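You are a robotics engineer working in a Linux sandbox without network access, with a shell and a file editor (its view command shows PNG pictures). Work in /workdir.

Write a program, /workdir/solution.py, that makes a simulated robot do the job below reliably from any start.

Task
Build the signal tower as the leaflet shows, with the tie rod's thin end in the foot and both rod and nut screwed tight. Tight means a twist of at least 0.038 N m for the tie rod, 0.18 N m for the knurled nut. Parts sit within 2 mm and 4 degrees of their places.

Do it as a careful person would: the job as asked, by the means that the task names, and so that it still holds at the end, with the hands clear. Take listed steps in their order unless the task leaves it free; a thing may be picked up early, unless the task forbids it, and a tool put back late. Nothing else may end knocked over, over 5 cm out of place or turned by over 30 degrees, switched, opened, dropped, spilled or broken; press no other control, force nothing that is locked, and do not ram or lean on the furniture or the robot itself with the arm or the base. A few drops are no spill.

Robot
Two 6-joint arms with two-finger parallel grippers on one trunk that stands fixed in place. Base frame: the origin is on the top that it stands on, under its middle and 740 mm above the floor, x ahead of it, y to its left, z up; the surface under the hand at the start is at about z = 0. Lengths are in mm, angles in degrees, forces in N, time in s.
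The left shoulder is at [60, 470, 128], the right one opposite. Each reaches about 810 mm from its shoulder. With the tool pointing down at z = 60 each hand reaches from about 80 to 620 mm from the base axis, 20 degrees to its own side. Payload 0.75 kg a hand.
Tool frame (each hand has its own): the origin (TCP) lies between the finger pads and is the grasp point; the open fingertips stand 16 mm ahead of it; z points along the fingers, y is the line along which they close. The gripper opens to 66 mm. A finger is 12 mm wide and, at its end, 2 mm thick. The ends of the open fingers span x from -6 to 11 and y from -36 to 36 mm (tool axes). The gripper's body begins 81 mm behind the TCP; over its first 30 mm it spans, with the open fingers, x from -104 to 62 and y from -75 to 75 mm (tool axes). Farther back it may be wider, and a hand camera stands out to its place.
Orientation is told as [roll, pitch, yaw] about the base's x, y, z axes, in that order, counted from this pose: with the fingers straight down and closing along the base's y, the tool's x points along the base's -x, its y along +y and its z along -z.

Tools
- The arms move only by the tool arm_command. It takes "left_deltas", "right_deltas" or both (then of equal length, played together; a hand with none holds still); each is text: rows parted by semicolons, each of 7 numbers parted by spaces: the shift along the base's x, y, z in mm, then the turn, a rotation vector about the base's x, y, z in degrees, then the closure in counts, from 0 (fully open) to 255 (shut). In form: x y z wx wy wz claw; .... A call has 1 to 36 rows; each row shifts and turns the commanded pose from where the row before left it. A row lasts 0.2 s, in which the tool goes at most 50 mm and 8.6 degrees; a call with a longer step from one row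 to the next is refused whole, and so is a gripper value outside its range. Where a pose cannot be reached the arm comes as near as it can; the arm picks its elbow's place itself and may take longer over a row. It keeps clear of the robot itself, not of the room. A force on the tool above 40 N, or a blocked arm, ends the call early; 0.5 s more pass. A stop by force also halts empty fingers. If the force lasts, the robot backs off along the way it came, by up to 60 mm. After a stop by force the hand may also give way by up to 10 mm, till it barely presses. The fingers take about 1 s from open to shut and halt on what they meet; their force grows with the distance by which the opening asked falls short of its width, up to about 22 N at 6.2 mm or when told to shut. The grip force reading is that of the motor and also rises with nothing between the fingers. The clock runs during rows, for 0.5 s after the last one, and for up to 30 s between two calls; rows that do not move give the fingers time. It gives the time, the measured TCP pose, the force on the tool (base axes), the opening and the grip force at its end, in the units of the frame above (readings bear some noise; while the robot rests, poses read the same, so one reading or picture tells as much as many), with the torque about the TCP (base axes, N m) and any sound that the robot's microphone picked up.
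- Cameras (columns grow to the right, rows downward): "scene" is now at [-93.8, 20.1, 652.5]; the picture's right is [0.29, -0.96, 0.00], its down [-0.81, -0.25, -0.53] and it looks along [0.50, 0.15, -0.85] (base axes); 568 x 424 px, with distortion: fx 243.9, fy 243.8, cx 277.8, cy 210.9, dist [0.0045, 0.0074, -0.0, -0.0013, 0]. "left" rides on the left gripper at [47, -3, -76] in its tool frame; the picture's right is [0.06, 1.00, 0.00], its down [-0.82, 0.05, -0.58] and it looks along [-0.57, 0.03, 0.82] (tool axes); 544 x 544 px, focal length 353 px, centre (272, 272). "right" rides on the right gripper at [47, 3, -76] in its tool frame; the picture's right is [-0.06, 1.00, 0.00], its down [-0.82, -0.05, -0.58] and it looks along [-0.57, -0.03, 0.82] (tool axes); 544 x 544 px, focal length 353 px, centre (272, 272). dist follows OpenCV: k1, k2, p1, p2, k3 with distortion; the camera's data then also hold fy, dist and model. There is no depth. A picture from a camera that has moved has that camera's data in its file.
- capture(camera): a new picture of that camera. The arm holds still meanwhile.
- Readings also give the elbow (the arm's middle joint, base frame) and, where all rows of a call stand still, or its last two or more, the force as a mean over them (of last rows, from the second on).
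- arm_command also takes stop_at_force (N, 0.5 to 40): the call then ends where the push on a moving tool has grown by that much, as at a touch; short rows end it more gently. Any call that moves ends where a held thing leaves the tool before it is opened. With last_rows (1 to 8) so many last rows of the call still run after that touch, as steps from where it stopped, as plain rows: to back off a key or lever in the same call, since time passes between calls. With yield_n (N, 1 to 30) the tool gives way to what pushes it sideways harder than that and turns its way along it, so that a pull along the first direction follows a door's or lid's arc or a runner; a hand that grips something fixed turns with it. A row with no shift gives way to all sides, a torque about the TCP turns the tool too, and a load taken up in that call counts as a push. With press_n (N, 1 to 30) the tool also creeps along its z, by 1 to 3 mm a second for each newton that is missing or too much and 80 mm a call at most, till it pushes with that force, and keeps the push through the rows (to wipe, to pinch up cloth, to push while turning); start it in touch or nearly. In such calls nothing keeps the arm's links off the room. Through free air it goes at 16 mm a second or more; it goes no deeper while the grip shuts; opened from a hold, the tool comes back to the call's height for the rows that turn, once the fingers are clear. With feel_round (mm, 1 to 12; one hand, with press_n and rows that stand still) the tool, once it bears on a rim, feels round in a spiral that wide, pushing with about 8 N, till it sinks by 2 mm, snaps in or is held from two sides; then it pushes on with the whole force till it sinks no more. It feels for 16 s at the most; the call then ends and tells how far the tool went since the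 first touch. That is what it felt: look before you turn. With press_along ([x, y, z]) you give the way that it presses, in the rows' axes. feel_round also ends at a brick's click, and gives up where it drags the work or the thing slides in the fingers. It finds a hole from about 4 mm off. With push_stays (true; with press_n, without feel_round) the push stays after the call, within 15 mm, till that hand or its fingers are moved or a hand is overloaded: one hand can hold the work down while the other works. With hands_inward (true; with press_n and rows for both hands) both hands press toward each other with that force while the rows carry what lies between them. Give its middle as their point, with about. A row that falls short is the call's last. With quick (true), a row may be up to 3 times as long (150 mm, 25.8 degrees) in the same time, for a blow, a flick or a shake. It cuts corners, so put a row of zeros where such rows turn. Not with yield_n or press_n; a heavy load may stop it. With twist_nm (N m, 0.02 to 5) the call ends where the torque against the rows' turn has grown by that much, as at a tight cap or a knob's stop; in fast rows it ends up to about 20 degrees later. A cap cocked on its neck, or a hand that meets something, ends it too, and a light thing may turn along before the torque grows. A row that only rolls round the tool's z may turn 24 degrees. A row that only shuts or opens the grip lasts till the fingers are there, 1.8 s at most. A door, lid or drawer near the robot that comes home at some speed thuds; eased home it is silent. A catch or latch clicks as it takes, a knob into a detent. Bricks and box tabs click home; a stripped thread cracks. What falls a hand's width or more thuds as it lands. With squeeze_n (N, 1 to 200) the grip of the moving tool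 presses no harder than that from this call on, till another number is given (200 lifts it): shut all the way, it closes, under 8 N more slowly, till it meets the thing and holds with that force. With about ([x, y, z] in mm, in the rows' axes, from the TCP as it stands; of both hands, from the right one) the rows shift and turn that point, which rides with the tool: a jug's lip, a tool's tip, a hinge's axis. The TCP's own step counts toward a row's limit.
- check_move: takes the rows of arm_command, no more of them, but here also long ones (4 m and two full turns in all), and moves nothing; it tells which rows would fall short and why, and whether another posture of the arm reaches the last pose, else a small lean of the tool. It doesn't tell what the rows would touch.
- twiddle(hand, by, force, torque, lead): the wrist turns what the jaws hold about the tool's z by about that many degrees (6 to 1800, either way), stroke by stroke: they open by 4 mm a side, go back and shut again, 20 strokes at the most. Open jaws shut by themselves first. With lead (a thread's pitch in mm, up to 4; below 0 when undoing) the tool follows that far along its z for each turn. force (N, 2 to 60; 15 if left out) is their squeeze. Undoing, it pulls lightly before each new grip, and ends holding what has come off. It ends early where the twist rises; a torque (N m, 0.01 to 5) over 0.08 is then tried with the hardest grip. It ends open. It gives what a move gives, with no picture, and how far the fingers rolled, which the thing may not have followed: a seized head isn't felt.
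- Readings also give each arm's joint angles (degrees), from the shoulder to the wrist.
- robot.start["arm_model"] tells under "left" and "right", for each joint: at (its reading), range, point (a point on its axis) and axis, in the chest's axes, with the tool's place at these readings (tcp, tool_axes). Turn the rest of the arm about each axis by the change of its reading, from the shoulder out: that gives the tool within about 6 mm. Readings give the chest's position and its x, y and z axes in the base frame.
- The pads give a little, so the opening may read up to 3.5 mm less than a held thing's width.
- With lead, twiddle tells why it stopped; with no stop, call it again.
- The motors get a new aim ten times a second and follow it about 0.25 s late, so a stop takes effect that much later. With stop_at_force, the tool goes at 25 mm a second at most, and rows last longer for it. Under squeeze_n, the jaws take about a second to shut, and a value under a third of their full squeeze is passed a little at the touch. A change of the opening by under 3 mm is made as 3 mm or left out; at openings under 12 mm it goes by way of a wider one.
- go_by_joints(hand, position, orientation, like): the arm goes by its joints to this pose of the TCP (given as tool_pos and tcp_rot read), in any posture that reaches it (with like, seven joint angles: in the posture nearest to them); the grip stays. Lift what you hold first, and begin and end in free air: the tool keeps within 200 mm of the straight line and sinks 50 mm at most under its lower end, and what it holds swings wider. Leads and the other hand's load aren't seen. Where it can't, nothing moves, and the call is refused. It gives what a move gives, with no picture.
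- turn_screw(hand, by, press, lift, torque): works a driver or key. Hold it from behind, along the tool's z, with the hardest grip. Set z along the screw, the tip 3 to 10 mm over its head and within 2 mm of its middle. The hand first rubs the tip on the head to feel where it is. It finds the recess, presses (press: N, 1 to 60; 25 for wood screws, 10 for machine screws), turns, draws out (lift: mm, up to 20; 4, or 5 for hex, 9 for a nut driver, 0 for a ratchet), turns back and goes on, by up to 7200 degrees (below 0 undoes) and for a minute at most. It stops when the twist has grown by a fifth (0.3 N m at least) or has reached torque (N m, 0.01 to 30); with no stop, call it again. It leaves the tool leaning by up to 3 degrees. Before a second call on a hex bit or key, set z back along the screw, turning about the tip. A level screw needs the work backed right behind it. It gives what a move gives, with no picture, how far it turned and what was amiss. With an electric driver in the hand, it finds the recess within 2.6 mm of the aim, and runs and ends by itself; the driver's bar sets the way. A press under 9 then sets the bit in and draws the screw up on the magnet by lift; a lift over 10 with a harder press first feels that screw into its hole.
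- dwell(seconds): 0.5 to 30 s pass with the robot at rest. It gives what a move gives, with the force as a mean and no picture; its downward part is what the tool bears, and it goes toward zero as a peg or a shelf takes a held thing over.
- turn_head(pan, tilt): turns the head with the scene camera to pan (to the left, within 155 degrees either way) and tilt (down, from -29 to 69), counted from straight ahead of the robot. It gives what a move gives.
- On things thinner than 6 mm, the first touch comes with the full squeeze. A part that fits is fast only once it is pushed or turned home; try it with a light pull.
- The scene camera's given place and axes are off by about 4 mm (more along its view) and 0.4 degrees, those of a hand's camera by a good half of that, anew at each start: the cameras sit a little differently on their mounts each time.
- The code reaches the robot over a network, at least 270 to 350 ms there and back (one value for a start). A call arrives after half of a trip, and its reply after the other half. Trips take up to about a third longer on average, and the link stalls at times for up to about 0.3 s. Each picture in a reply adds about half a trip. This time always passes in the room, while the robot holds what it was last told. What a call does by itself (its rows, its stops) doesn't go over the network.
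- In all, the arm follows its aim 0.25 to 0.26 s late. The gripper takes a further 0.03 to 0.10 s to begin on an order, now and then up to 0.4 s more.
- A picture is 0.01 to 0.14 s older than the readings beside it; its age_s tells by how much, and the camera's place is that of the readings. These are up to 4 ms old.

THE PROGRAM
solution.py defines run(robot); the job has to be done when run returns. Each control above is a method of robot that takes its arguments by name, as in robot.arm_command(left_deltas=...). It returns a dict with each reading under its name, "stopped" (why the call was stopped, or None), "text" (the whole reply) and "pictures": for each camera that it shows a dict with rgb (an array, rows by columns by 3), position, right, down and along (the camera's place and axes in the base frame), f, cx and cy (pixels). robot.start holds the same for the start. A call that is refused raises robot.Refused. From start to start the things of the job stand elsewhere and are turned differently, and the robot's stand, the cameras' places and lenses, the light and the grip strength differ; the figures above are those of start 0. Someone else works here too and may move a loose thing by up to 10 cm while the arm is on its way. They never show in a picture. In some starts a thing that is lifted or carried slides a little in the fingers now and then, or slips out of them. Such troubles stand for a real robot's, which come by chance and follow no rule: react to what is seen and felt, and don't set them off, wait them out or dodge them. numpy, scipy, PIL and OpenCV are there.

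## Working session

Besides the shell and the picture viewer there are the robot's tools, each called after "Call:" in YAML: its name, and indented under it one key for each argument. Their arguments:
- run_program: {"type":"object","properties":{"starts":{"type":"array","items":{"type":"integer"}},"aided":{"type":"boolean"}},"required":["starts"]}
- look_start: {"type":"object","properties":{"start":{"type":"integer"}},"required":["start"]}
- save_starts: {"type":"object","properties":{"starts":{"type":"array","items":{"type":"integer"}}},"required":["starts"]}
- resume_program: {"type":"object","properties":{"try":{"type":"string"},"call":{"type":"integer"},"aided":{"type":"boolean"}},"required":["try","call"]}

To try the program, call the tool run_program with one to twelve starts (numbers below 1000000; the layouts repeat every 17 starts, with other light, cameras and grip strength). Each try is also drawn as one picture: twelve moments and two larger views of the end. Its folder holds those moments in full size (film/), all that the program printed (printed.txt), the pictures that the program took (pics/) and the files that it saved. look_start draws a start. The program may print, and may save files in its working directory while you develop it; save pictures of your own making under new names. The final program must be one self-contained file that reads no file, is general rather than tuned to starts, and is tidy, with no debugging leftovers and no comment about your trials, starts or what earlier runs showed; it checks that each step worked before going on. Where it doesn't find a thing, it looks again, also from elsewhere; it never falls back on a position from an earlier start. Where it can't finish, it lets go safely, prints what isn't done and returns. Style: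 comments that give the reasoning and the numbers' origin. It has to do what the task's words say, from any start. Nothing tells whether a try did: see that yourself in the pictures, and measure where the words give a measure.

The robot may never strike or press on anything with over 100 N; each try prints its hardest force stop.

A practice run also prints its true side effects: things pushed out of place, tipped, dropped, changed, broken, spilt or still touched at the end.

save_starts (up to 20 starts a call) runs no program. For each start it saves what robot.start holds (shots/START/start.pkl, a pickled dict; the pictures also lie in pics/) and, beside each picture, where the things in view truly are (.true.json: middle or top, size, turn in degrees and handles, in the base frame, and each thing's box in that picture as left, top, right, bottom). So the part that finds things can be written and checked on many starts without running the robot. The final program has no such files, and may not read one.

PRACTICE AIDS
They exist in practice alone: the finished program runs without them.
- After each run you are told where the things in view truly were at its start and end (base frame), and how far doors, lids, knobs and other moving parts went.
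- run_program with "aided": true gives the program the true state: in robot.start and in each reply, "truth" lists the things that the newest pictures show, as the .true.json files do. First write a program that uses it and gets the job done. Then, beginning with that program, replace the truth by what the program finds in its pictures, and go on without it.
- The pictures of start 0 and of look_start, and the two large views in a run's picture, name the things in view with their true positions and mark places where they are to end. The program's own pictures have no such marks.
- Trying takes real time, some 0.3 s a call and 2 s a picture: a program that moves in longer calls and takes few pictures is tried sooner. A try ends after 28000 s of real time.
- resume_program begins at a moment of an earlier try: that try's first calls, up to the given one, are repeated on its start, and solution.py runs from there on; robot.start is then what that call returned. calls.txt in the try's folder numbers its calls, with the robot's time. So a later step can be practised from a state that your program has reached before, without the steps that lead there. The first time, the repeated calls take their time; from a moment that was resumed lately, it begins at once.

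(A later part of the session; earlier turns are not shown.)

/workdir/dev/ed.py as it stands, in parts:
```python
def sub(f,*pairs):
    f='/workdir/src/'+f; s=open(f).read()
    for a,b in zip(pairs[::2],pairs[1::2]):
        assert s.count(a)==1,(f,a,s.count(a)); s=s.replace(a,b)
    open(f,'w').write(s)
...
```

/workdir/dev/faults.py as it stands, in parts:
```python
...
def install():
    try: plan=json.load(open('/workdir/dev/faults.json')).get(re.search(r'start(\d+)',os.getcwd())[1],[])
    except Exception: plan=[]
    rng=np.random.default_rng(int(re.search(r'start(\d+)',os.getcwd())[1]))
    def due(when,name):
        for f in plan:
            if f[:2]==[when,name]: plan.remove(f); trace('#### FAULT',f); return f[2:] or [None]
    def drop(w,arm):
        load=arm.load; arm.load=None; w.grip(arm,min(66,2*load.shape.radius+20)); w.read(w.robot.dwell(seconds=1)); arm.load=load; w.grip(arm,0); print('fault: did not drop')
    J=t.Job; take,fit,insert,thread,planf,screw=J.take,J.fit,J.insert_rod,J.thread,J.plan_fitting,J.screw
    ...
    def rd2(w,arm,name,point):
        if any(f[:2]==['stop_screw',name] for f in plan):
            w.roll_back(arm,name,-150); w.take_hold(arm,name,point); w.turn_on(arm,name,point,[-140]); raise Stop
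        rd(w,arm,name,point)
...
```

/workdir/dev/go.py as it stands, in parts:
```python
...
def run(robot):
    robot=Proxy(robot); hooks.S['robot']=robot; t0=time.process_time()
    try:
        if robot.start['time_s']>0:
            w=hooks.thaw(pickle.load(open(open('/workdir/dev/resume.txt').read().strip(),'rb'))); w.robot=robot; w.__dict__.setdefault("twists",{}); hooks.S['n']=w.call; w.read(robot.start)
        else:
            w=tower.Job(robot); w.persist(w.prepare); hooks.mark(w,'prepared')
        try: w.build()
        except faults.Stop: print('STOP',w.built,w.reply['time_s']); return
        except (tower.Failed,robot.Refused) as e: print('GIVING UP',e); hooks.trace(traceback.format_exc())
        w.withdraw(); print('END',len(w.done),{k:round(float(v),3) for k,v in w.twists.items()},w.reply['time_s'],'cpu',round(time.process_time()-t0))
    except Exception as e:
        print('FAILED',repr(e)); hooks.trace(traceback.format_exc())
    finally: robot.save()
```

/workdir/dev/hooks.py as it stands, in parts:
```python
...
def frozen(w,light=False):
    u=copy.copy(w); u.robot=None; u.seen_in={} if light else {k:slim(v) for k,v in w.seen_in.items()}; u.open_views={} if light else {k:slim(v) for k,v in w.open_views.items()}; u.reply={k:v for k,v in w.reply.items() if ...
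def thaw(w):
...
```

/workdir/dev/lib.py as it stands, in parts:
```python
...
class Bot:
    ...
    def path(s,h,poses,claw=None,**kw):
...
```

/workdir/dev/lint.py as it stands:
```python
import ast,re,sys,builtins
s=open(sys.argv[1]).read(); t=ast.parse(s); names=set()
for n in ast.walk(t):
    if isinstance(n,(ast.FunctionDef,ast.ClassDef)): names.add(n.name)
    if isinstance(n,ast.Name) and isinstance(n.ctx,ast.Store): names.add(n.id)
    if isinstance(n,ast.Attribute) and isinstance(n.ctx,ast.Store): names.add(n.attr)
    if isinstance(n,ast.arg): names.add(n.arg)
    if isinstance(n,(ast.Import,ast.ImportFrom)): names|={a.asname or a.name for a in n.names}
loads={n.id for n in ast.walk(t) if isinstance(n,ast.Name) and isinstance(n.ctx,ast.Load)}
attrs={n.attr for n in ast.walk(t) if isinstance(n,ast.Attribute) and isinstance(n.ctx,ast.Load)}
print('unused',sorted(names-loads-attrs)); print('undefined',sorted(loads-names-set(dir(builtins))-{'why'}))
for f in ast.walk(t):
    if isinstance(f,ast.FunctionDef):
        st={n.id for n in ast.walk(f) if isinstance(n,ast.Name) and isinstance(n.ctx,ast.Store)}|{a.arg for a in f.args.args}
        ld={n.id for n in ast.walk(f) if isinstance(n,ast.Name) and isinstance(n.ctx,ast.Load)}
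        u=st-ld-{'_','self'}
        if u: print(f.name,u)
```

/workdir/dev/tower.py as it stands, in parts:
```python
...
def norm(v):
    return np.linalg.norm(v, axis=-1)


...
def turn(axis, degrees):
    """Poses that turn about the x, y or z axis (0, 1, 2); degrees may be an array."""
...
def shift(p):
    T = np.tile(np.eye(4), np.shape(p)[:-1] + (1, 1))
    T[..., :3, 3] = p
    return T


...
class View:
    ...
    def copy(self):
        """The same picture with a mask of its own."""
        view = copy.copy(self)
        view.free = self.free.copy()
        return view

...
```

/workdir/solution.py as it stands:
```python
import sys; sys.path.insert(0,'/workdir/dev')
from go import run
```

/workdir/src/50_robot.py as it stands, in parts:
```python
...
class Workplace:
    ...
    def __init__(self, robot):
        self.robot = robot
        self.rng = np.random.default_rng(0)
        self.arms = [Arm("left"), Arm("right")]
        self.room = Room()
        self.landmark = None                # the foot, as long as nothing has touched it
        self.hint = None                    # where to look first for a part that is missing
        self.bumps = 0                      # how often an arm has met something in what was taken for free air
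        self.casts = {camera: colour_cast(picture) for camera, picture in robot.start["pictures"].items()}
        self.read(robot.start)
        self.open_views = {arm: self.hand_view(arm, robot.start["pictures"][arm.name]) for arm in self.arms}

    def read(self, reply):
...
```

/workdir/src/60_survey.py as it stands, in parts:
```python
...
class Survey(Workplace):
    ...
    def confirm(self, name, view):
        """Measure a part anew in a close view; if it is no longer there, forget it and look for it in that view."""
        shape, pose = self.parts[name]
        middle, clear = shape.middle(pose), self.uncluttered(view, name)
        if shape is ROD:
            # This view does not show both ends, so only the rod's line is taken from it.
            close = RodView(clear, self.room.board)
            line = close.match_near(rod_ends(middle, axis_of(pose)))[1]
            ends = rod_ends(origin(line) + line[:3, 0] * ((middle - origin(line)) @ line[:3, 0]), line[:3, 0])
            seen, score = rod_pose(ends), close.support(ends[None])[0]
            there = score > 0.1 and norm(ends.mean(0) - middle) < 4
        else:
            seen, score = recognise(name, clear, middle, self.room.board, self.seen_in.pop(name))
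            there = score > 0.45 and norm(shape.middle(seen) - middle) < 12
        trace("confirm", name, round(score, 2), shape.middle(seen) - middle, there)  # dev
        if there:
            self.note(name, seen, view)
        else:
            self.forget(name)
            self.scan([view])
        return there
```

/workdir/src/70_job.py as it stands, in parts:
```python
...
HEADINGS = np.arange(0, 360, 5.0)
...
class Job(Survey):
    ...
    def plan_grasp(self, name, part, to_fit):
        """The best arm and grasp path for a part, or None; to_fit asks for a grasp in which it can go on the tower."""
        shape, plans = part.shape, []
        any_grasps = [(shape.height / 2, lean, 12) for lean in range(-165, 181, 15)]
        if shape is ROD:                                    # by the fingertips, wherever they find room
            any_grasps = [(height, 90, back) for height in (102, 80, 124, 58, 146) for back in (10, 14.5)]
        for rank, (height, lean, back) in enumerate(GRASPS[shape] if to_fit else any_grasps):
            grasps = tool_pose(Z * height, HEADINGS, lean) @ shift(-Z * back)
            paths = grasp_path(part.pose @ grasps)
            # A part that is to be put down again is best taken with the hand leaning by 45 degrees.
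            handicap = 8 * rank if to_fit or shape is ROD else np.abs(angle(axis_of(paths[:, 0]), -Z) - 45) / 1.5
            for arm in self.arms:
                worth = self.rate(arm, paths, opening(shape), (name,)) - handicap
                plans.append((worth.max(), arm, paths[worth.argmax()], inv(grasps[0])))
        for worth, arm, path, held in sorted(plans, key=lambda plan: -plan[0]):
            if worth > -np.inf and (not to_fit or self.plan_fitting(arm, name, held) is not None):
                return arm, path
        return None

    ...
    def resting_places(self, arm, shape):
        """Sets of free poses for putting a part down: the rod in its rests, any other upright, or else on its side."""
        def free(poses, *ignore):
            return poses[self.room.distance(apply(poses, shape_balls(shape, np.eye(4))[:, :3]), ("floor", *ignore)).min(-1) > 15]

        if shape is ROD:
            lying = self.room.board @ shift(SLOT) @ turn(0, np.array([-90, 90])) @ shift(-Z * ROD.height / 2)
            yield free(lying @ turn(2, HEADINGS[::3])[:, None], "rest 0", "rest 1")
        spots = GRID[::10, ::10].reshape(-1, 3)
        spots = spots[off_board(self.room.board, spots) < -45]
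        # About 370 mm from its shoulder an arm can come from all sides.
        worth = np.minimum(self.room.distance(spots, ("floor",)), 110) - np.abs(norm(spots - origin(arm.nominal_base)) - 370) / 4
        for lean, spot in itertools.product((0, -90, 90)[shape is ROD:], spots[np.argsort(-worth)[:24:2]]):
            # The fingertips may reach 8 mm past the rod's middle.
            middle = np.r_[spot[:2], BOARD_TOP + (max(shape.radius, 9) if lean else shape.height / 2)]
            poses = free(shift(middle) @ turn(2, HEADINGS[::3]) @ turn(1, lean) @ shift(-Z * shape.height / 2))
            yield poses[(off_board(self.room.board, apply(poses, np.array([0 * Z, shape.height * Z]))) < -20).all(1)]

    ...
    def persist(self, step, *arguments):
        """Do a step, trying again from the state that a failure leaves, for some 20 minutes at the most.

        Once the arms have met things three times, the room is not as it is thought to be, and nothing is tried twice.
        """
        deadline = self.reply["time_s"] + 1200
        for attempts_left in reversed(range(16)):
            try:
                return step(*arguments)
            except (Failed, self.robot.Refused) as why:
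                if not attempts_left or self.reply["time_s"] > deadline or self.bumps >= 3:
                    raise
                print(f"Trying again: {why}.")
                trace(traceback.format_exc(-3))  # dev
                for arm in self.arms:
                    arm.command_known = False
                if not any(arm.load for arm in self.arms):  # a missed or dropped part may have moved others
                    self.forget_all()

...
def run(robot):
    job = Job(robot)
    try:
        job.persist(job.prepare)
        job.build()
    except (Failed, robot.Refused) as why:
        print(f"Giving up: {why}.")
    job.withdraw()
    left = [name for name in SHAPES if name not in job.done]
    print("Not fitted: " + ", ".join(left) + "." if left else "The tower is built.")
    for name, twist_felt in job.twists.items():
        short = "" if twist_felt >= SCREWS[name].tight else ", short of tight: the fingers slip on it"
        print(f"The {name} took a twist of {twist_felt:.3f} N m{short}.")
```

View /tmp/m.png

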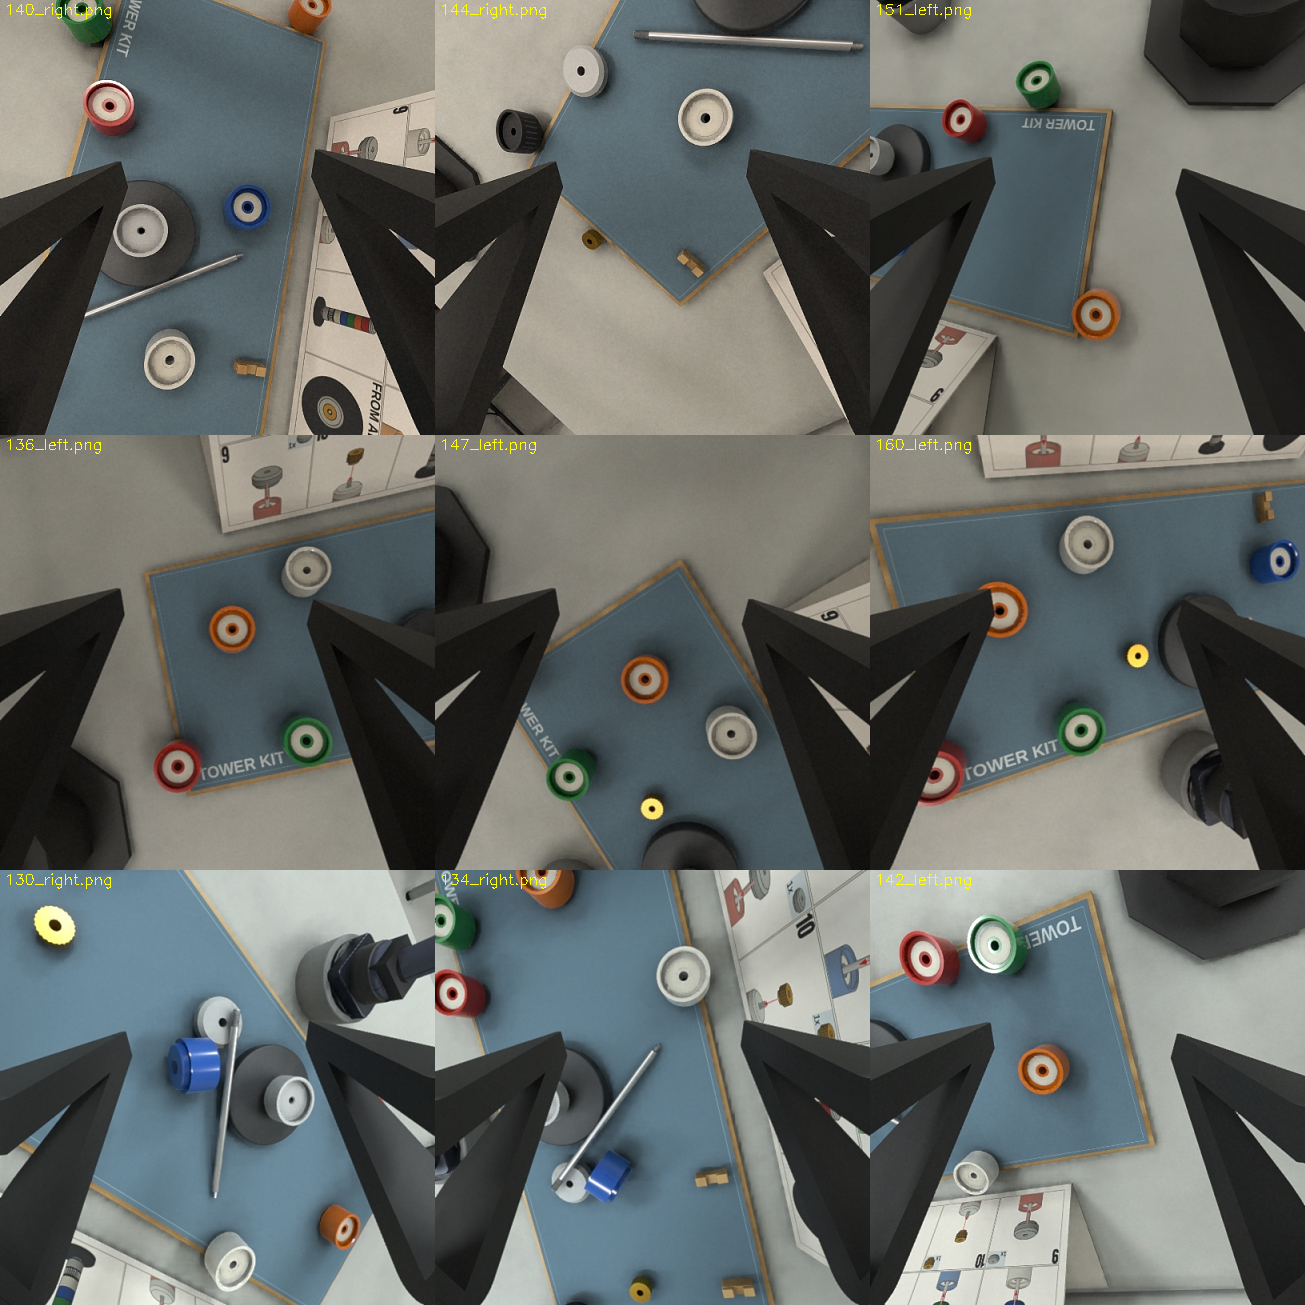

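```bash
cd /workdir; python3 - <<'E'
import sys,json; sys.path.insert(0,'dev')
from ed import *
sub('70_job.py','for height in (102, 80, 124, 58, 146) for back','for height in (102, 80, 124, 58, 146, 40, 164) for back',
'''        for lean, spot in itertools.product((0, -90, 90)[shape is ROD:], spots[np.argsort(-worth)[:24:2]]):
            # The fingertips may reach 8 mm past the rod's middle.
            middle = np.r_[spot[:2], BOARD_TOP + (max(shape.radius, 9) if lean else shape.height / 2)]
            poses = free(shift(middle) @ turn(2, HEADINGS[::3]) @ turn(1, lean) @ shift(-Z * shape.height / 2))
''','''        for (lean, height), spot in itertools.product(ways, spots[np.argsort(-worth)[:24:2]]):
            middle = np.r_[spot[:2], BOARD_TOP + height]
            poses = free(shift(middle) @ turn(2, HEADINGS[::3]) @ turn(1, lean) @ shift(-Z * shape.height / 2))
''','''        if shape is ROD:
            lying =''','''        ways = [(0, shape.height / 2), (-90, shape.radius), (90, shape.radius)]     # lean, and height of the middle
        if shape is ROD:
            ways = itertools.product((-90, 90), (9, 15))    # as low as the fingertips, which reach past it, allow
            lying =''',
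'''            except (Failed, self.robot.Refused) as why:
                if not attempts_left''','''            except self.mishaps as why:
                if not attempts_left''',
'''            except (Failed, self.robot.Refused) as why:
                print(f"The {arm''','''            except self.mishaps as why:
                print(f"The {arm''',
'''    except (Failed, robot.Refused) as why:''','''    except job.mishaps as why:''')
sub('50_robot.py','''        self.robot = robot
''','''        self.robot = robot
        # What is worth another try; a picture that gives a fit nothing to work on ends in a ValueError.
        self.mishaps = (Failed, robot.Refused, ValueError)
''')
sub('60_survey.py','there = score > 0.1 and norm(ends','there = score > 0.05 and norm(ends')
s=open('dev/hooks.py').read()
s=s.replace("u=copy.copy(w); u.robot=None;","u=copy.copy(w); u.robot=None; u.mishaps=None;"); open('dev/hooks.py','w').write(s)
s=open('dev/go.py').read()
s=s.replace("w.robot=robot; w.__dict__","w.robot=robot; w.mishaps=(tower.Failed,robot.Refused,ValueError); w.__dict__").replace("except (tower.Failed,robot.Refused) as e","except w.mishaps as e"); open('dev/go.py','w').write(s)
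f={"91":[["carry","rod",0.5],["stop_screw","rod"]],"98":[["lift","rod",5],["stop_screw","rod"]],"99":[["lift","rod",20],["stop_screw","rod"]],"100":[["lift","rod",30],["stop_screw","rod"]],
"101":[["lift","rod",12],["lift","rod",12],["stop_screw","rod"]],"102":[["lift","rod",45],["stop_screw","rod"]],"104":[["carry","rod",0.15],["stop_screw","rod"]],"105":[["lift","rod",60],["stop_screw","rod"]]}
json.dump(f,open('dev/faults.json','w'))
E
sh dev/stub.sh
```

```text
(no output)
```

Call:
run_program:
  starts: [91,98,99,100,101,102,104,105]
  aided: true

```text
start 91: the program ran to its end; ended at 422 s after 218 calls; force stops 0; side effects: none; picture: runs/049_start91/film.png
truly, at the start (base frame, mm): buzzer middle [151.0, -256.0, 21.0], turned 173.0 degrees; white lamp tier middle [321.0, -101.0, 26.0], turned 69.0 degrees; blue lamp tier middle [372.0, 72.0, 26.0], turned 107.0 degrees; green lamp tier middle [149.0, 244.0, 21.0], turned 117.0 degrees; orange lamp tier middle [411.0, 362.0, 18.0], turned 89.0 degrees; red lamp tier middle [202.0, 143.0, 26.0], turned -54.0 degrees; tower cover middle [186.0, -147.0, 19.0], turned 35.0 degrees; tie rod middle [416.0, -158.0, 25.0], turned 0.0 degrees; knurled nut middle [302.0, -310.0, 10.0], turned -160.0 degrees; tower foot middle [265.0, 20.0, 36.0], turned -90.0 degrees; tower kit board middle [310.0, 20.0, 13.0], turned -90.0 degrees; signal tower leaflet middle [575.0, 22.0, 133.0], turned -89.0 degrees
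truly, at the end (base frame, mm): buzzer middle [151.0, -256.0, 21.0], turned 173.0 degrees; white lamp tier middle [321.0, -101.0, 26.0], turned 69.0 degrees; blue lamp tier middle [372.0, 72.0, 26.0], turned 107.0 degrees; green lamp tier middle [149.0, 244.0, 21.0], turned 117.0 degrees; orange lamp tier middle [411.0, 362.0, 18.0], turned 89.0 degrees; red lamp tier middle [202.0, 143.0, 26.0], turned -54.0 degrees; tower cover middle [186.0, -147.0, 19.0], turned 35.0 degrees; tie rod middle [265.0, 20.0, 156.0], turned -29.0 degrees; knurled nut middle [302.0, -310.0, 10.0], turned -160.0 degrees; tower foot middle [265.0, 20.0, 36.0], turned -90.0 degrees; tower kit board middle [310.0, 20.0, 13.0], turned -90.0 degrees; signal tower leaflet middle [575.0, 22.0, 133.0], turned -89.0 degrees
Trying again: the part slipped out of the fingers.
STOP ['rod'] 421.8

start 98: the program ran to its end; ended at 447 s after 239 calls; force stops 0; side effects: none; picture: runs/049_start98/film.png
truly, at the start (base frame, mm): buzzer middle [230.0, -215.0, 26.0], turned 27.0 degrees; white lamp tier middle [378.0, 37.0, 26.0], turned -14.0 degrees; blue lamp tier middle [397.0, 161.0, 26.0], turned -101.0 degrees; green lamp tier middle [214.0, 352.0, 26.0], turned -52.0 degrees; orange lamp tier middle [416.0, 345.0, 26.0], turned -49.0 degrees; red lamp tier middle [197.0, 246.0, 26.0], turned -105.0 degrees; tower cover middle [178.0, -83.0, 19.0], turned -103.0 degrees; tie rod middle [416.0, -108.0, 25.0], turned 0.0 degrees; knurled nut middle [296.0, -226.0, 17.0], turned 116.0 degrees; tower foot middle [265.0, 70.0, 36.0], turned -90.0 degrees; tower kit board middle [310.0, 70.0, 13.0], turned -90.0 degrees; signal tower leaflet middle [572.0,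 77.0, 133.0], turned -91.0 degrees
truly, at the end (base frame, mm): buzzer middle [230.0, -215.0, 26.0], turned 27.0 degrees; white lamp tier middle [378.0, 37.0, 26.0], turned -14.0 degrees; blue lamp tier middle [397.0, 161.0, 26.0], turned -101.0 degrees; green lamp tier middle [214.0, 352.0, 26.0], turned -52.0 degrees; orange lamp tier middle [416.0, 345.0, 26.0], turned -49.0 degrees; red lamp tier middle [197.0, 246.0, 26.0], turned -105.0 degrees; tower cover middle [178.0, -83.0, 19.0], turned -103.0 degrees; tie rod middle [265.0, 70.0, 156.0], turned -103.0 degrees; knurled nut middle [296.0, -226.0, 17.0], turned 116.0 degrees; tower foot middle [265.0, 70.0, 36.0], turned -90.0 degrees; tower kit board middle [310.0, 70.0, 13.0], turned -90.0 degrees; signal tower leaflet middle [572.0, 77.0, 133.0], turned -91.0 degrees
Trying again: the part slipped out of the fingers.
Trying again: the part slipped out of the fingers.
STOP ['rod'] 446.5

start 99: the program ran to its end; ended at 385 s after 211 calls; force stops 0; side effects: none; picture: runs/049_start99/film.png
truly, at the start (base frame, mm): buzzer middle [239.0, -361.0, 23.0], turned 11.0 degrees; white lamp tier middle [370.0, 56.0, 26.0], turned -153.0 degrees; blue lamp tier middle [324.0, -198.0, 26.0], turned -7.0 degrees; green lamp tier middle [197.0, 243.0, 26.0], turned -19.0 degrees; orange lamp tier middle [386.0, 222.0, 26.0], turned -61.0 degrees; red lamp tier middle [189.0, 102.0, 26.0], turned -77.0 degrees; tower cover middle [163.0, -162.0, 16.0], turned 115.0 degrees; tie rod middle [416.0, -208.0, 25.0], turned 0.0 degrees; knurled nut middle [359.0, -262.0, 17.0], turned 8.0 degrees; tower foot middle [265.0, -30.0, 36.0], turned -90.0 degrees; tower kit board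 middle [310.0, -30.0, 13.0], turned -90.0 degrees; signal tower leaflet middle [568.0, -18.0, 133.0], turned -92.0 degrees
truly, at the end (base frame, mm): buzzer middle [239.0, -361.0, 23.0], turned 11.0 degrees; white lamp tier middle [370.0, 56.0, 26.0], turned -153.0 degrees; blue lamp tier middle [324.0, -198.0, 26.0], turned -7.0 degrees; green lamp tier middle [197.0, 243.0, 26.0], turned -19.0 degrees; orange lamp tier middle [386.0, 222.0, 26.0], turned -61.0 degrees; red lamp tier middle [189.0, 102.0, 26.0], turned -77.0 degrees; tower cover middle [163.0, -162.0, 16.0], turned 115.0 degrees; tie rod middle [265.0, -30.0, 156.0], turned 126.0 degrees; knurled nut middle [358.0, -262.0, 17.0], turned 9.0 degrees; tower foot middle [265.0, -30.0, 36.0], turned -90.0 degrees; tower kit board middle [310.0, -30.0, 13.0], turned -90.0 degrees; signal tower leaflet middle [568.0, -18.0, 133.0], turned -92.0 degrees
Trying again: the part slipped out of the fingers.
STOP ['rod'] 384.8

start 100: the program ran to its end; ended at 390 s after 208 calls; force stops 0; side effects: none; picture: runs/049_start100/film.png
truly, at the start (base frame, mm): buzzer middle [216.0, -331.0, 26.0], turned 19.0 degrees; white lamp tier middle [362.0, 111.0, 26.0], turned -166.0 degrees; blue lamp tier middle [408.0, -40.0, 26.0], turned 7.0 degrees; green lamp tier middle [93.0, 150.0, 17.0], turned 28.0 degrees; orange lamp tier middle [253.0, 250.0, 26.0], turned -115.0 degrees; red lamp tier middle [198.0, 92.0, 26.0], turned 87.0 degrees; tower cover middle [67.0, -167.0, 10.0], turned 158.0 degrees; tie rod middle [416.0, -208.0, 25.0], turned 0.0 degrees; knurled nut middle [274.0, -261.0, 17.0], turned 84.0 degrees; tower foot middle [265.0, -30.0, 36.0], turned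 -90.0 degrees; tower kit board middle [310.0, -30.0, 13.0], turned -90.0 degrees; signal tower leaflet middle [575.0, -30.0, 133.0], turned -90.0 degrees
truly, at the end (base frame, mm): buzzer middle [216.0, -331.0, 26.0], turned 19.0 degrees; white lamp tier middle [362.0, 111.0, 26.0], turned -166.0 degrees; blue lamp tier middle [408.0, -40.0, 26.0], turned 7.0 degrees; green lamp tier middle [93.0, 150.0, 17.0], turned 28.0 degrees; orange lamp tier middle [253.0, 250.0, 26.0], turned -115.0 degrees; red lamp tier middle [198.0, 92.0, 26.0], turned 87.0 degrees; tower cover middle [67.0, -167.0, 10.0], turned 158.0 degrees; tie rod middle [265.0, -30.0, 156.0], turned 173.0 degrees; knurled nut middle [274.0, -261.0, 17.0], turned 84.0 degrees; tower foot middle [265.0, -30.0, 36.0], turned -90.0 degrees; tower kit board middle [310.0, -30.0, 13.0], turned -90.0 degrees; signal tower leaflet middle [575.0, -30.0, 133.0], turned -90.0 degrees
Trying again: the part slipped out of the fingers.
STOP ['rod'] 389.7

start 101: the program ran to its end; ended at 491 s after 266 calls; force stops 0; side effects: none; picture: runs/049_start101/film.png
truly, at the start (base frame, mm): buzzer middle [156.0, -216.0, 22.0], turned 105.0 degrees; white lamp tier middle [427.0, 116.0, 26.0], turned -171.0 degrees; blue lamp tier middle [310.0, -118.0, 26.0], turned -19.0 degrees; green lamp tier middle [213.0, 404.0, 22.0], turned 64.0 degrees; orange lamp tier middle [319.0, 336.0, 26.0], turned 73.0 degrees; red lamp tier middle [156.0, 223.0, 22.0], turned -108.0 degrees; tower cover middle [182.0, -68.0, 19.0], turned -96.0 degrees; tie rod middle [416.0, -108.0, 25.0], turned 0.0 degrees; knurled nut middle [305.0, -262.0, 11.0], turned 76.0 degrees; tower foot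 middle [265.0, 70.0, 36.0], turned -90.0 degrees; tower kit board middle [310.0, 70.0, 13.0], turned -90.0 degrees; signal tower leaflet middle [571.0, 69.0, 133.0], turned -90.0 degrees
truly, at the end (base frame, mm): buzzer middle [156.0, -216.0, 22.0], turned 105.0 degrees; white lamp tier middle [427.0, 116.0, 26.0], turned -171.0 degrees; blue lamp tier middle [310.0, -118.0, 26.0], turned -19.0 degrees; green lamp tier middle [213.0, 404.0, 22.0], turned 64.0 degrees; orange lamp tier middle [319.0, 336.0, 26.0], turned 73.0 degrees; red lamp tier middle [156.0, 223.0, 22.0], turned -108.0 degrees; tower cover middle [182.0, -68.0, 19.0], turned -96.0 degrees; tie rod middle [265.0, 70.0, 156.0], turned 149.0 degrees; knurled nut middle [305.0, -262.0, 11.0], turned 76.0 degrees; tower foot middle [265.0, 70.0, 36.0], turned -90.0 degrees; tower kit board middle [310.0, 70.0, 13.0], turned -90.0 degrees; signal tower leaflet middle [571.0, 69.0, 133.0], turned -90.0 degrees
Trying again: the part slipped out of the fingers.
Trying again: the part slipped out of the fingers.
STOP ['rod'] 490.8

start 102: the program ran to its end; ended at 1654 s after 847 calls; force stops 0; side effects: none; picture: runs/049_start102/film.png
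truly, at the start (base frame, mm): buzzer middle [192.0, -181.0, 26.0], turned 104.0 degrees; white lamp tier middle [387.0, 143.0, 26.0], turned 0.0 degrees; blue lamp tier middle [276.0, -146.0, 26.0], turned -109.0 degrees; green lamp tier middle [147.0, 282.0, 26.0], turned 152.0 degrees; orange lamp tier middle [321.0, 271.0, 26.0], turned -134.0 degrees; red lamp tier middle [124.0, 196.0, 26.0], turned 111.0 degrees; tower cover middle [158.0, -103.0, 19.0], turned -56.0 degrees; tie rod middle [366.0, -158.0, 25.0], turned 0.0 degrees; knurled nut middle [326.0, -223.0, 17.0], turned 97.0 degrees; signal tower leaflet middle [527.0, 17.0, 133.0], turned -90.0 degrees; tower kit board middle [260.0, 20.0, 13.0], turned -90.0 degrees; tower foot middle [215.0, 20.0, 36.0], turned -90.0 degrees
truly, at the end (base frame, mm): buzzer middle [192.0, -181.0, 26.0], turned 104.0 degrees; white lamp tier middle [387.0, 143.0, 26.0], turned 0.0 degrees; blue lamp tier middle [276.0, -146.0, 26.0], turned -109.0 degrees; green lamp tier middle [147.0, 282.0, 26.0], turned 152.0 degrees; orange lamp tier middle [321.0, 271.0, 26.0], turned -134.0 degrees; red lamp tier middle [124.0, 196.0, 26.0], turned 111.0 degrees; tower cover middle [158.0, -103.0, 19.0], turned -56.0 degrees; tie rod middle [426.0, -118.0, 4.0], turned -1.0 degrees; knurled nut middle [326.0, -223.0, 17.0], turned 97.0 degrees
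Trying again: the part slipped out of the fingers.
Trying again: the rod was not found.
Trying again: the rod was not found.
Trying again: the rod was not found.
Trying again: no free way for the right arm.
GIVING UP the rod was not found
END 0 {} 1654.0 cpu 223

start 104: the program ran to its end; ended at 452 s after 237 calls; force stops 0; side effects: none; picture: runs/049_start104/film.png
truly, at the start (base frame, mm): buzzer middle [88.0, -304.0, 26.0], turned 50.0 degrees; white lamp tier middle [295.0, 99.0, 26.0], turned 57.0 degrees; blue lamp tier middle [243.0, -147.0, 26.0], turned 149.0 degrees; green lamp tier middle [111.0, 146.0, 26.0], turned 12.0 degrees; orange lamp tier middle [247.0, 197.0, 26.0], turned 178.0 degrees; red lamp tier middle [113.0, 287.0, 26.0], turned 101.0 degrees; tower cover middle [107.0, -167.0, 19.0], turned -143.0 degrees; tie rod middle [316.0, -208.0, 25.0], turned 0.0 degrees; knurled nut middle [170.0, 62.0, 17.0], turned 166.0 degrees; signal tower leaflet middle [475.0, -30.0, 133.0], turned -90.0 degrees; tower kit board middle [210.0, -30.0, 13.0], turned -90.0 degrees; tower foot middle [165.0, -30.0, 36.0], turned -90.0 degrees
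truly, at the end (base frame, mm): buzzer middle [88.0, -304.0, 26.0], turned 50.0 degrees; white lamp tier middle [295.0, 99.0, 26.0], turned 57.0 degrees; blue lamp tier middle [242.0, -147.0, 26.0], turned 149.0 degrees; green lamp tier middle [111.0, 146.0, 26.0], turned 12.0 degrees; orange lamp tier middle [247.0, 197.0, 26.0], turned 178.0 degrees; red lamp tier middle [113.0, 287.0, 26.0], turned 101.0 degrees; tower cover middle [107.0, -167.0, 19.0], turned -143.0 degrees; tie rod middle [165.0, -30.0, 156.0], turned -70.0 degrees; knurled nut middle [170.0, 62.0, 17.0], turned 166.0 degrees; tower foot middle [165.0, -30.0, 36.0], turned -90.0 degrees; tower kit board middle [210.0, -30.0, 13.0], turned -90.0 degrees; signal tower leaflet middle [475.0, -30.0, 133.0], turned -90.0 degrees
Trying again: the part slipped out of the fingers.
STOP ['rod'] 451.7

start 105: the program ran to its end; ended at 503 s after 259 calls; force stops 0; side effects: none; picture: runs/049_start105/film.png
truly, at the start (base frame, mm): buzzer middle [193.0, -395.0, 26.0], turned 164.0 degrees; white lamp tier middle [391.0, -32.0, 26.0], turned 124.0 degrees; blue lamp tier middle [326.0, -291.0, 26.0], turned -112.0 degrees; green lamp tier middle [179.0, 148.0, 26.0], turned 135.0 degrees; orange lamp tier middle [342.0, 262.0, 21.0], turned 94.0 degrees; red lamp tier middle [240.0, 70.0, 26.0], turned -90.0 degrees; tower cover middle [173.0, 36.0, 19.0], turned 6.0 degrees; tie rod middle [416.0, -258.0, 25.0], turned 0.0 degrees; knurled nut middle [293.0, -363.0, 17.0], turned 147.0 degrees
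truly, at the end (base frame, mm): buzzer middle [193.0, -395.0, 26.0], turned 164.0 degrees; white lamp tier middle [391.0, -32.0, 26.0], turned 124.0 degrees; blue lamp tier middle [326.0, -291.0, 26.0], turned -112.0 degrees; green lamp tier middle [179.0, 148.0, 26.0], turned 135.0 degrees; orange lamp tier middle [342.0, 262.0, 21.0], turned 94.0 degrees; red lamp tier middle [240.0, 70.0, 26.0], turned -90.0 degrees; tower cover middle [173.0, 36.0, 19.0], turned 6.0 degrees; tie rod middle [265.0, -80.0, 156.0], turned -169.0 degrees; knurled nut middle [293.0, -363.0, 17.0], turned 147.0 degrees; tower foot middle [265.0, -80.0, 36.0], turned -90.0 degrees; tower kit board middle [310.0, -80.0, 13.0], turned -90.0 degrees; signal tower leaflet middle [577.0, -79.0, 133.0], turned -91.0 degrees
Trying again: the part slipped out of the fingers.
Trying again: the part slipped out of the fingers.
STOP ['rod'] 502.4
```

```bash
cd /workdir; ls; ls src dev; wc -l src/*.py; cat dev/final.sh; cat dev/faults.json
```

```text
dev
pics
runs
shots
solution.py
src
start0
dev:
D.pkl
G.pkl
__pycache__
audit.py
build.sh
c1.py
c2.py
c3.py
c4.py
c5.py
c6.py
d0.py
d1.py
d2.py
d3.py
d4.py
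d5.py
d6.py
d7.py
d8.py
d9.py
e1.py
e2.py
e3.py
e4.py
e5.py
e6.py
e7.py
e8.py
e9.py
e_desc.py
e_t1.py
e_t2.py
ed.py
entry_q.pkl
faults.json
faults.py
final.py
final.sh
g1.py
go.py
h1.py
harness.py
hooks.py
j1.py
j2.py
j3.py
k1.py
k2.py
k3.py
k4.py
k5.py
k6.py
k7.py
kin.py
leaf_all.png
lib.py
lint.py
lp.py
m1.py
mont.py
n1.py
n2.py
n3.py
n4.py
o1.py
o2.py
old_job.py
pic.py
plot.py
q1.py
q10.py
q2.py
q3.py
q4.py
q5.py
q6.py
q7.py
q8.py
q9.py
r1.py
r2.py
r3.py
r4.py
r5.py
replay.py
rerun.py
resume.txt
rods
s1.py
s2.py
s3.py
s4.py
s5.py
s6.py
s7.py
s8.py
s9.py
show.py
solution_v1.py
src_v2
stub.sh
t1.py
t2.py
t3.py
t4.py
t5.py
t6.py
t7.py
t8.py
t9.py
tower.py
v0.py
v1.py
v10.py
v7.py
v8.py
v9.py
vis0.py
w1.py
w2.py
w3.py
w4.py
w5.py
w6.py
w7.py
w8.py
x1.py
x2.py
x3.py
x4.py

src:
10_base.py
20_arm.py
30_view.py
35_kit.py
37_find.py
40_room.py
50_robot.py
60_survey.py
70_job.py
   119 src/10_base.py
   133 src/20_arm.py
   278 src/30_view.py
   139 src/35_kit.py
   223 src/37_find.py
   127 src/40_room.py
   262 src/50_robot.py
   240 src/60_survey.py
   490 src/70_job.py
  2011 total
#!/bin/bash
cd /workdir; cat src/[0-9]*.py | grep -v '# dev$' > solution.py; python3 dev/lint.py solution.py; md5sum solution.py
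{"91": [["carry", "rod", 0.5], ["stop_screw", "rod"]], "98": [["lift", "rod", 5], ["stop_screw", "rod"]], "99": [["lift", "rod", 20], ["stop_screw", "rod"]], "100": [["lift", "rod", 30], ["stop_screw", "rod"]], "101": [["lift", "rod", 12], ["lift", "rod", 12], ["stop_screw", "rod"]], "102": [["lift", "rod", 45], ["stop_screw", "rod"]], "104": [["carry", "rod", 0.15], ["stop_screw", "rod"]], "105": [["lift", "rod", 60], ["stop_screw", "rod"]]}
```

```bash
cd /workdir; cat src/10_base.py src/20_arm.py
```

```text
"""Build the signal tower: tie rod, buzzer, five lamp tiers, cover and knurled nut.

The arms read several degrees off and the fits are a fraction of a millimetre, so the program
first calibrates each arm against the kit's board with its hand camera, then finds every part by
fitting its known outline to the pictures, and looks again before each grasp and each fit.

Lengths are in mm, angles in degrees. Poses are 4 x 4 matrices in the base frame.
"""
import collections
import contextlib
import copy
import functools
import itertools

import cv2
import numpy as np
from scipy.spatial.distance import cdist
from scipy.spatial.transform import Rotation
from hooks import trace, keep, mark  # dev
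import traceback  # dev

X, Y, Z = np.eye(3)


class Failed(Exception):
    """A step did not work; the text tells which."""


class Slipped(Failed):
    """A part has left the fingers."""


# ---------------------------------------------------------------------------------- geometry

def norm(v):
    return np.linalg.norm(v, axis=-1)


def unit(v):
    return v / np.maximum(norm(v), 1e-12)[..., None]


def wrap(degrees):
    return (degrees + 180) % 360 - 180


def angle(a, b):
    return np.degrees(np.arccos(np.clip((unit(a) * unit(b)).sum(-1), -1, 1)))


def turn(axis, degrees):
    """Poses that turn about the x, y or z axis (0, 1, 2); degrees may be an array."""
    a = np.radians(degrees)
    i, j = (axis + 1) % 3, (axis + 2) % 3
    T = np.tile(np.eye(4), np.shape(a) + (1, 1))
    T[..., i, i] = T[..., j, j] = np.cos(a)
    T[..., j, i] = np.sin(a)
    T[..., i, j] = -np.sin(a)
    return T


def shift(p):
    T = np.tile(np.eye(4), np.shape(p)[:-1] + (1, 1))
    T[..., :3, 3] = p
    return T


def twist(v):
    """Poses from six numbers each: a shift and a rotation vector."""
    v = np.asarray(v, float)
    T = shift(v[..., :3])
    T[..., :3, :3] = Rotation.from_rotvec(v[..., 3:], degrees=True).as_matrix()
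    return T


def untwist(T):
    return np.concatenate([T[..., :3, 3], Rotation.from_matrix(T[..., :3, :3]).as_rotvec(degrees=True)], -1)


def apply(T, points):
    return points @ np.swapaxes(T[..., :3, :3], -1, -2) + T[..., None, :3, 3]


def origin(T):
    return T[..., :3, 3]


def axis_of(T):
    return T[..., :3, 2]


def along(point, direction):
    """A pose at the point with its z along the direction, turned no more than that takes."""
    w = np.cross(Z, direction)
    w = unit(w) if norm(w) > 1e-9 else X
    return twist(np.r_[point, w * angle(Z, direction)])


def between(A, B, steps):
    """The poses on the straight way from A to B, both included."""
    return A @ twist(np.linspace(0, 1, steps + 1)[:, None] * untwist(inv(A) @ B))


def circle(count):
    a = np.arange(count) * 2 * np.pi / count
    return np.c_[np.cos(a), np.sin(a), 0 * a]


def cylinder_hull(pose, radius, low, high):
    return apply(pose, np.r_[circle(24) * radius + low * Z, circle(24) * radius + high * Z])


def jacobian(function, x):
    """The function's value at x and its derivatives, by finite differences."""
    value = function(x)
    return value, np.stack([(function(x + d * 1e-3) - value) / 1e-3 for d in np.eye(len(x))], -1)


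inv = np.linalg.inv


# ---------------------------------------------------------------------------------- the arms

# Links and joint ranges are those of robot.start["arm_model"].
SHOULDER = np.array([60.0, 470.0, 128.0])
UPPER_ARM = np.array([59.55, 0.0, 300.0])
FOREARM, HAND = 300.0, 199.7
JOINT_MIN = np.array([-175, -104, 2, -175, -105, -175])
JOINT_MAX = np.array([175, 70, 178, 175, 126, 175])
POINTING_DOWN = turn(1, 180)                    # the pose from which orientations are counted

# What is unknown about an arm, with its expected size: six joint offsets, the shift and lean of
# its base (which also take up the scene camera's error) and the seat of its camera.
ARM_SPREAD = np.array([1.5, 1.5, 1.5, 3, 3, 3, 9, 9, 3, .3, .3, 2, 2, 2, .25, .25, .25])
PICTURE_SPREAD = np.array([.35, .35, .35, .06, .06, .06])     # what that model leaves unexplained


def chain(q):
    """Elbow, wrist and tool poses for joint angles q, seen from the shoulder."""
    elbow = turn(2, q[..., 0]) @ turn(1, q[..., 1]) @ shift(UPPER_ARM) @ turn(1, q[..., 2])
    wrist = elbow @ shift(Z * FOREARM) @ turn(2, q[..., 3]) @ turn(1, q[..., 4])
    return elbow, wrist, wrist @ turn(2, q[..., 5]) @ shift(Z * HAND)


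def solve_chain(T):
    """Joint angles for tool poses seen from the shoulder; NaN out of reach.

    Elbow up and wrist bent one way only: between two such postures the joints can move straight
    without passing the wrist's singularity.
    """
    w = origin(T) - axis_of(T) * HAND
    out, upper = np.hypot(w[..., 0], w[..., 1]), norm(UPPER_ARM)
    c = (norm(w) ** 2 - upper ** 2 - FOREARM ** 2) / (2 * upper * FOREARM)
    bend = np.arccos(np.where(np.abs(c) <= 1, c, np.nan))
    crank = np.arctan2(UPPER_ARM[0], UPPER_ARM[2])
    lean = np.arctan2(out, w[..., 2]) - np.arctan2(FOREARM * np.sin(bend), upper + FOREARM * c)
    q1, q2, q3 = np.degrees([np.arctan2(w[..., 1], w[..., 0]), lean - crank, bend + crank])
    W = turn(1, -q2 - q3) @ turn(2, -q1) @ T
    q4, q5, q6 = np.degrees([np.arctan2(W[..., 1, 2], W[..., 0, 2]), np.arccos(np.clip(W[..., 2, 2], -1, 1)),
                             np.arctan2(W[..., 2, 1], -W[..., 2, 0])])
    return np.stack([q1, q2, q3, q4, q5, q6], -1)


def sag_and_friction(q):
    """How far the joints rest from their command, and the half width of their dead band.

    Both grow with gravity's torque (N m, from the link masses of this kind of arm); the factors
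    are fitted to the difference between commanded and read angles.
    """
    elbow, wrist, _ = chain(q)
    masses = [(0.8, origin(elbow) * 0.65), (0.73, origin(elbow) + axis_of(elbow) * 186),
              (0.71, origin(wrist) + axis_of(wrist) * 92)]

    def torque(pivot, about, carried):
        return sum(9.81e-3 * m * (np.cross(p - pivot, -Z) * about).sum(-1) for m, p in carried)

    shoulder_t = torque(0, elbow[..., :3, 1], masses)
    elbow_t = torque(origin(elbow), elbow[..., :3, 1], masses[1:])
    roll_t = torque(origin(wrist), axis_of(elbow), masses[2:])
    one = np.ones_like(roll_t)
    sag = np.stack([0 * one, 0.18 * shoulder_t, 0.17 * elbow_t, 1.2 * roll_t, 0 * one, 0 * one], -1)
    band = np.stack([0.32 * one, 0.14 + 0.08 * np.abs(shoulder_t), 0.11 * elbow_t, 0.12 * one, 0.05 * one, 0.2 * one], -1)
    return sag, band


class Arm:
    """One arm: where its readings put the tool, and where the tool truly is."""

    def __init__(self, name):
        self.name = name
        self.side = 1 if name == "left" else -1
        self.nominal_base = shift(SHOULDER * [1, self.side, 1])
        # The hand camera's seat (columns: right, down, along) as its pictures' data give it.
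        right, ahead = unit(np.array([[0.06 * self.side, 0.9982, 0], [-0.5738, 0.0345 * self.side, 0.8183]]))
        self.nominal_seat = shift([47.0, -2.85 * self.side, -75.7])
        self.nominal_seat[:3, :3] = np.c_[right, unit(np.cross(ahead, right)), unit(ahead - right * (ahead @ right))]
        self.errors = np.zeros(len(ARM_SPREAD))
        self.covariance = np.diag(ARM_SPREAD ** 2)
        self.sightings = []
        self.q = self.command = self.gap = None
        self.command_known = False
        self.claw = 0
        self.load = None                        # the part it holds, posed in the tool frame

    def base(self, errors):
        return self.nominal_base @ twist(np.r_[errors[6:11], 0])

    def links(self, q):
        return [self.base(self.errors) @ T for T in chain(q + self.errors[:6])]

    def tool(self, q=None):
        return self.links(self.q if q is None else q)[2]

    def seat(self, errors=None):
        return self.nominal_seat @ twist((self.errors if errors is None else errors)[11:])

    def camera(self, q, errors):
        return self.base(errors) @ chain(q + errors[:6])[2] @ self.seat(errors)

    def joints(self, T):
        """The readings at which the tool truly stands at T."""
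        return wrap(solve_chain(inv(self.base(self.errors)) @ T) - self.errors[:6])

    def read_joints(self, T):
        """The joint angles behind a pose as the robot reports it."""
        return solve_chain(inv(self.nominal_base) @ T)

    def resting(self, q):
        """The command under which the arm rests at q, with each joint in the middle of its dead band."""
        return self.nominal_base @ chain(q - sag_and_friction(q)[0])[2]

    def expect_camera(self, q):
        """The camera's pose at q and that pose's covariance, in the camera's axes."""
        T = self.camera(q, self.errors)
        _, J = jacobian(lambda e: untwist(inv(T) @ self.camera(q, e)), self.errors)
        return T, J @ self.covariance @ J.T + np.diag(PICTURE_SPREAD ** 2)

    def learn(self, q, seen, information):
        """Add a picture whose camera pose was measured, and refit the errors to all of them."""
        information = np.linalg.solve(np.eye(6) + information * PICTURE_SPREAD ** 2, information)
        values, vectors = np.linalg.eigh((information + information.T) / 2)
        self.sightings.append((q, inv(seen), (vectors * np.sqrt(np.maximum(values, 0))).T))
        qs, back, roots = map(np.array, zip(*self.sightings))
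        for _ in range(4):
            r, J = jacobian(lambda e: (roots @ untwist(back @ self.camera(qs, e))[..., None])[..., 0], self.errors)
            H, g = np.diag(ARM_SPREAD ** -2), self.errors / ARM_SPREAD ** 2
            # A picture that disagrees with the rest by more than chance (6 degrees of freedom) counts less.
            left = r - J @ np.linalg.solve(H + np.einsum("nij,nik->jk", J, J), g + np.einsum("nij,ni->j", J, r))
            weight = 1 / (1 + (left ** 2).sum(1) / 12)
            H = H + np.einsum("n,nij,nik->jk", weight, J, J)
            self.errors = self.errors - np.linalg.solve(H, g + np.einsum("n,nij,ni->j", weight, J, r))
        self.covariance = inv(H)
```

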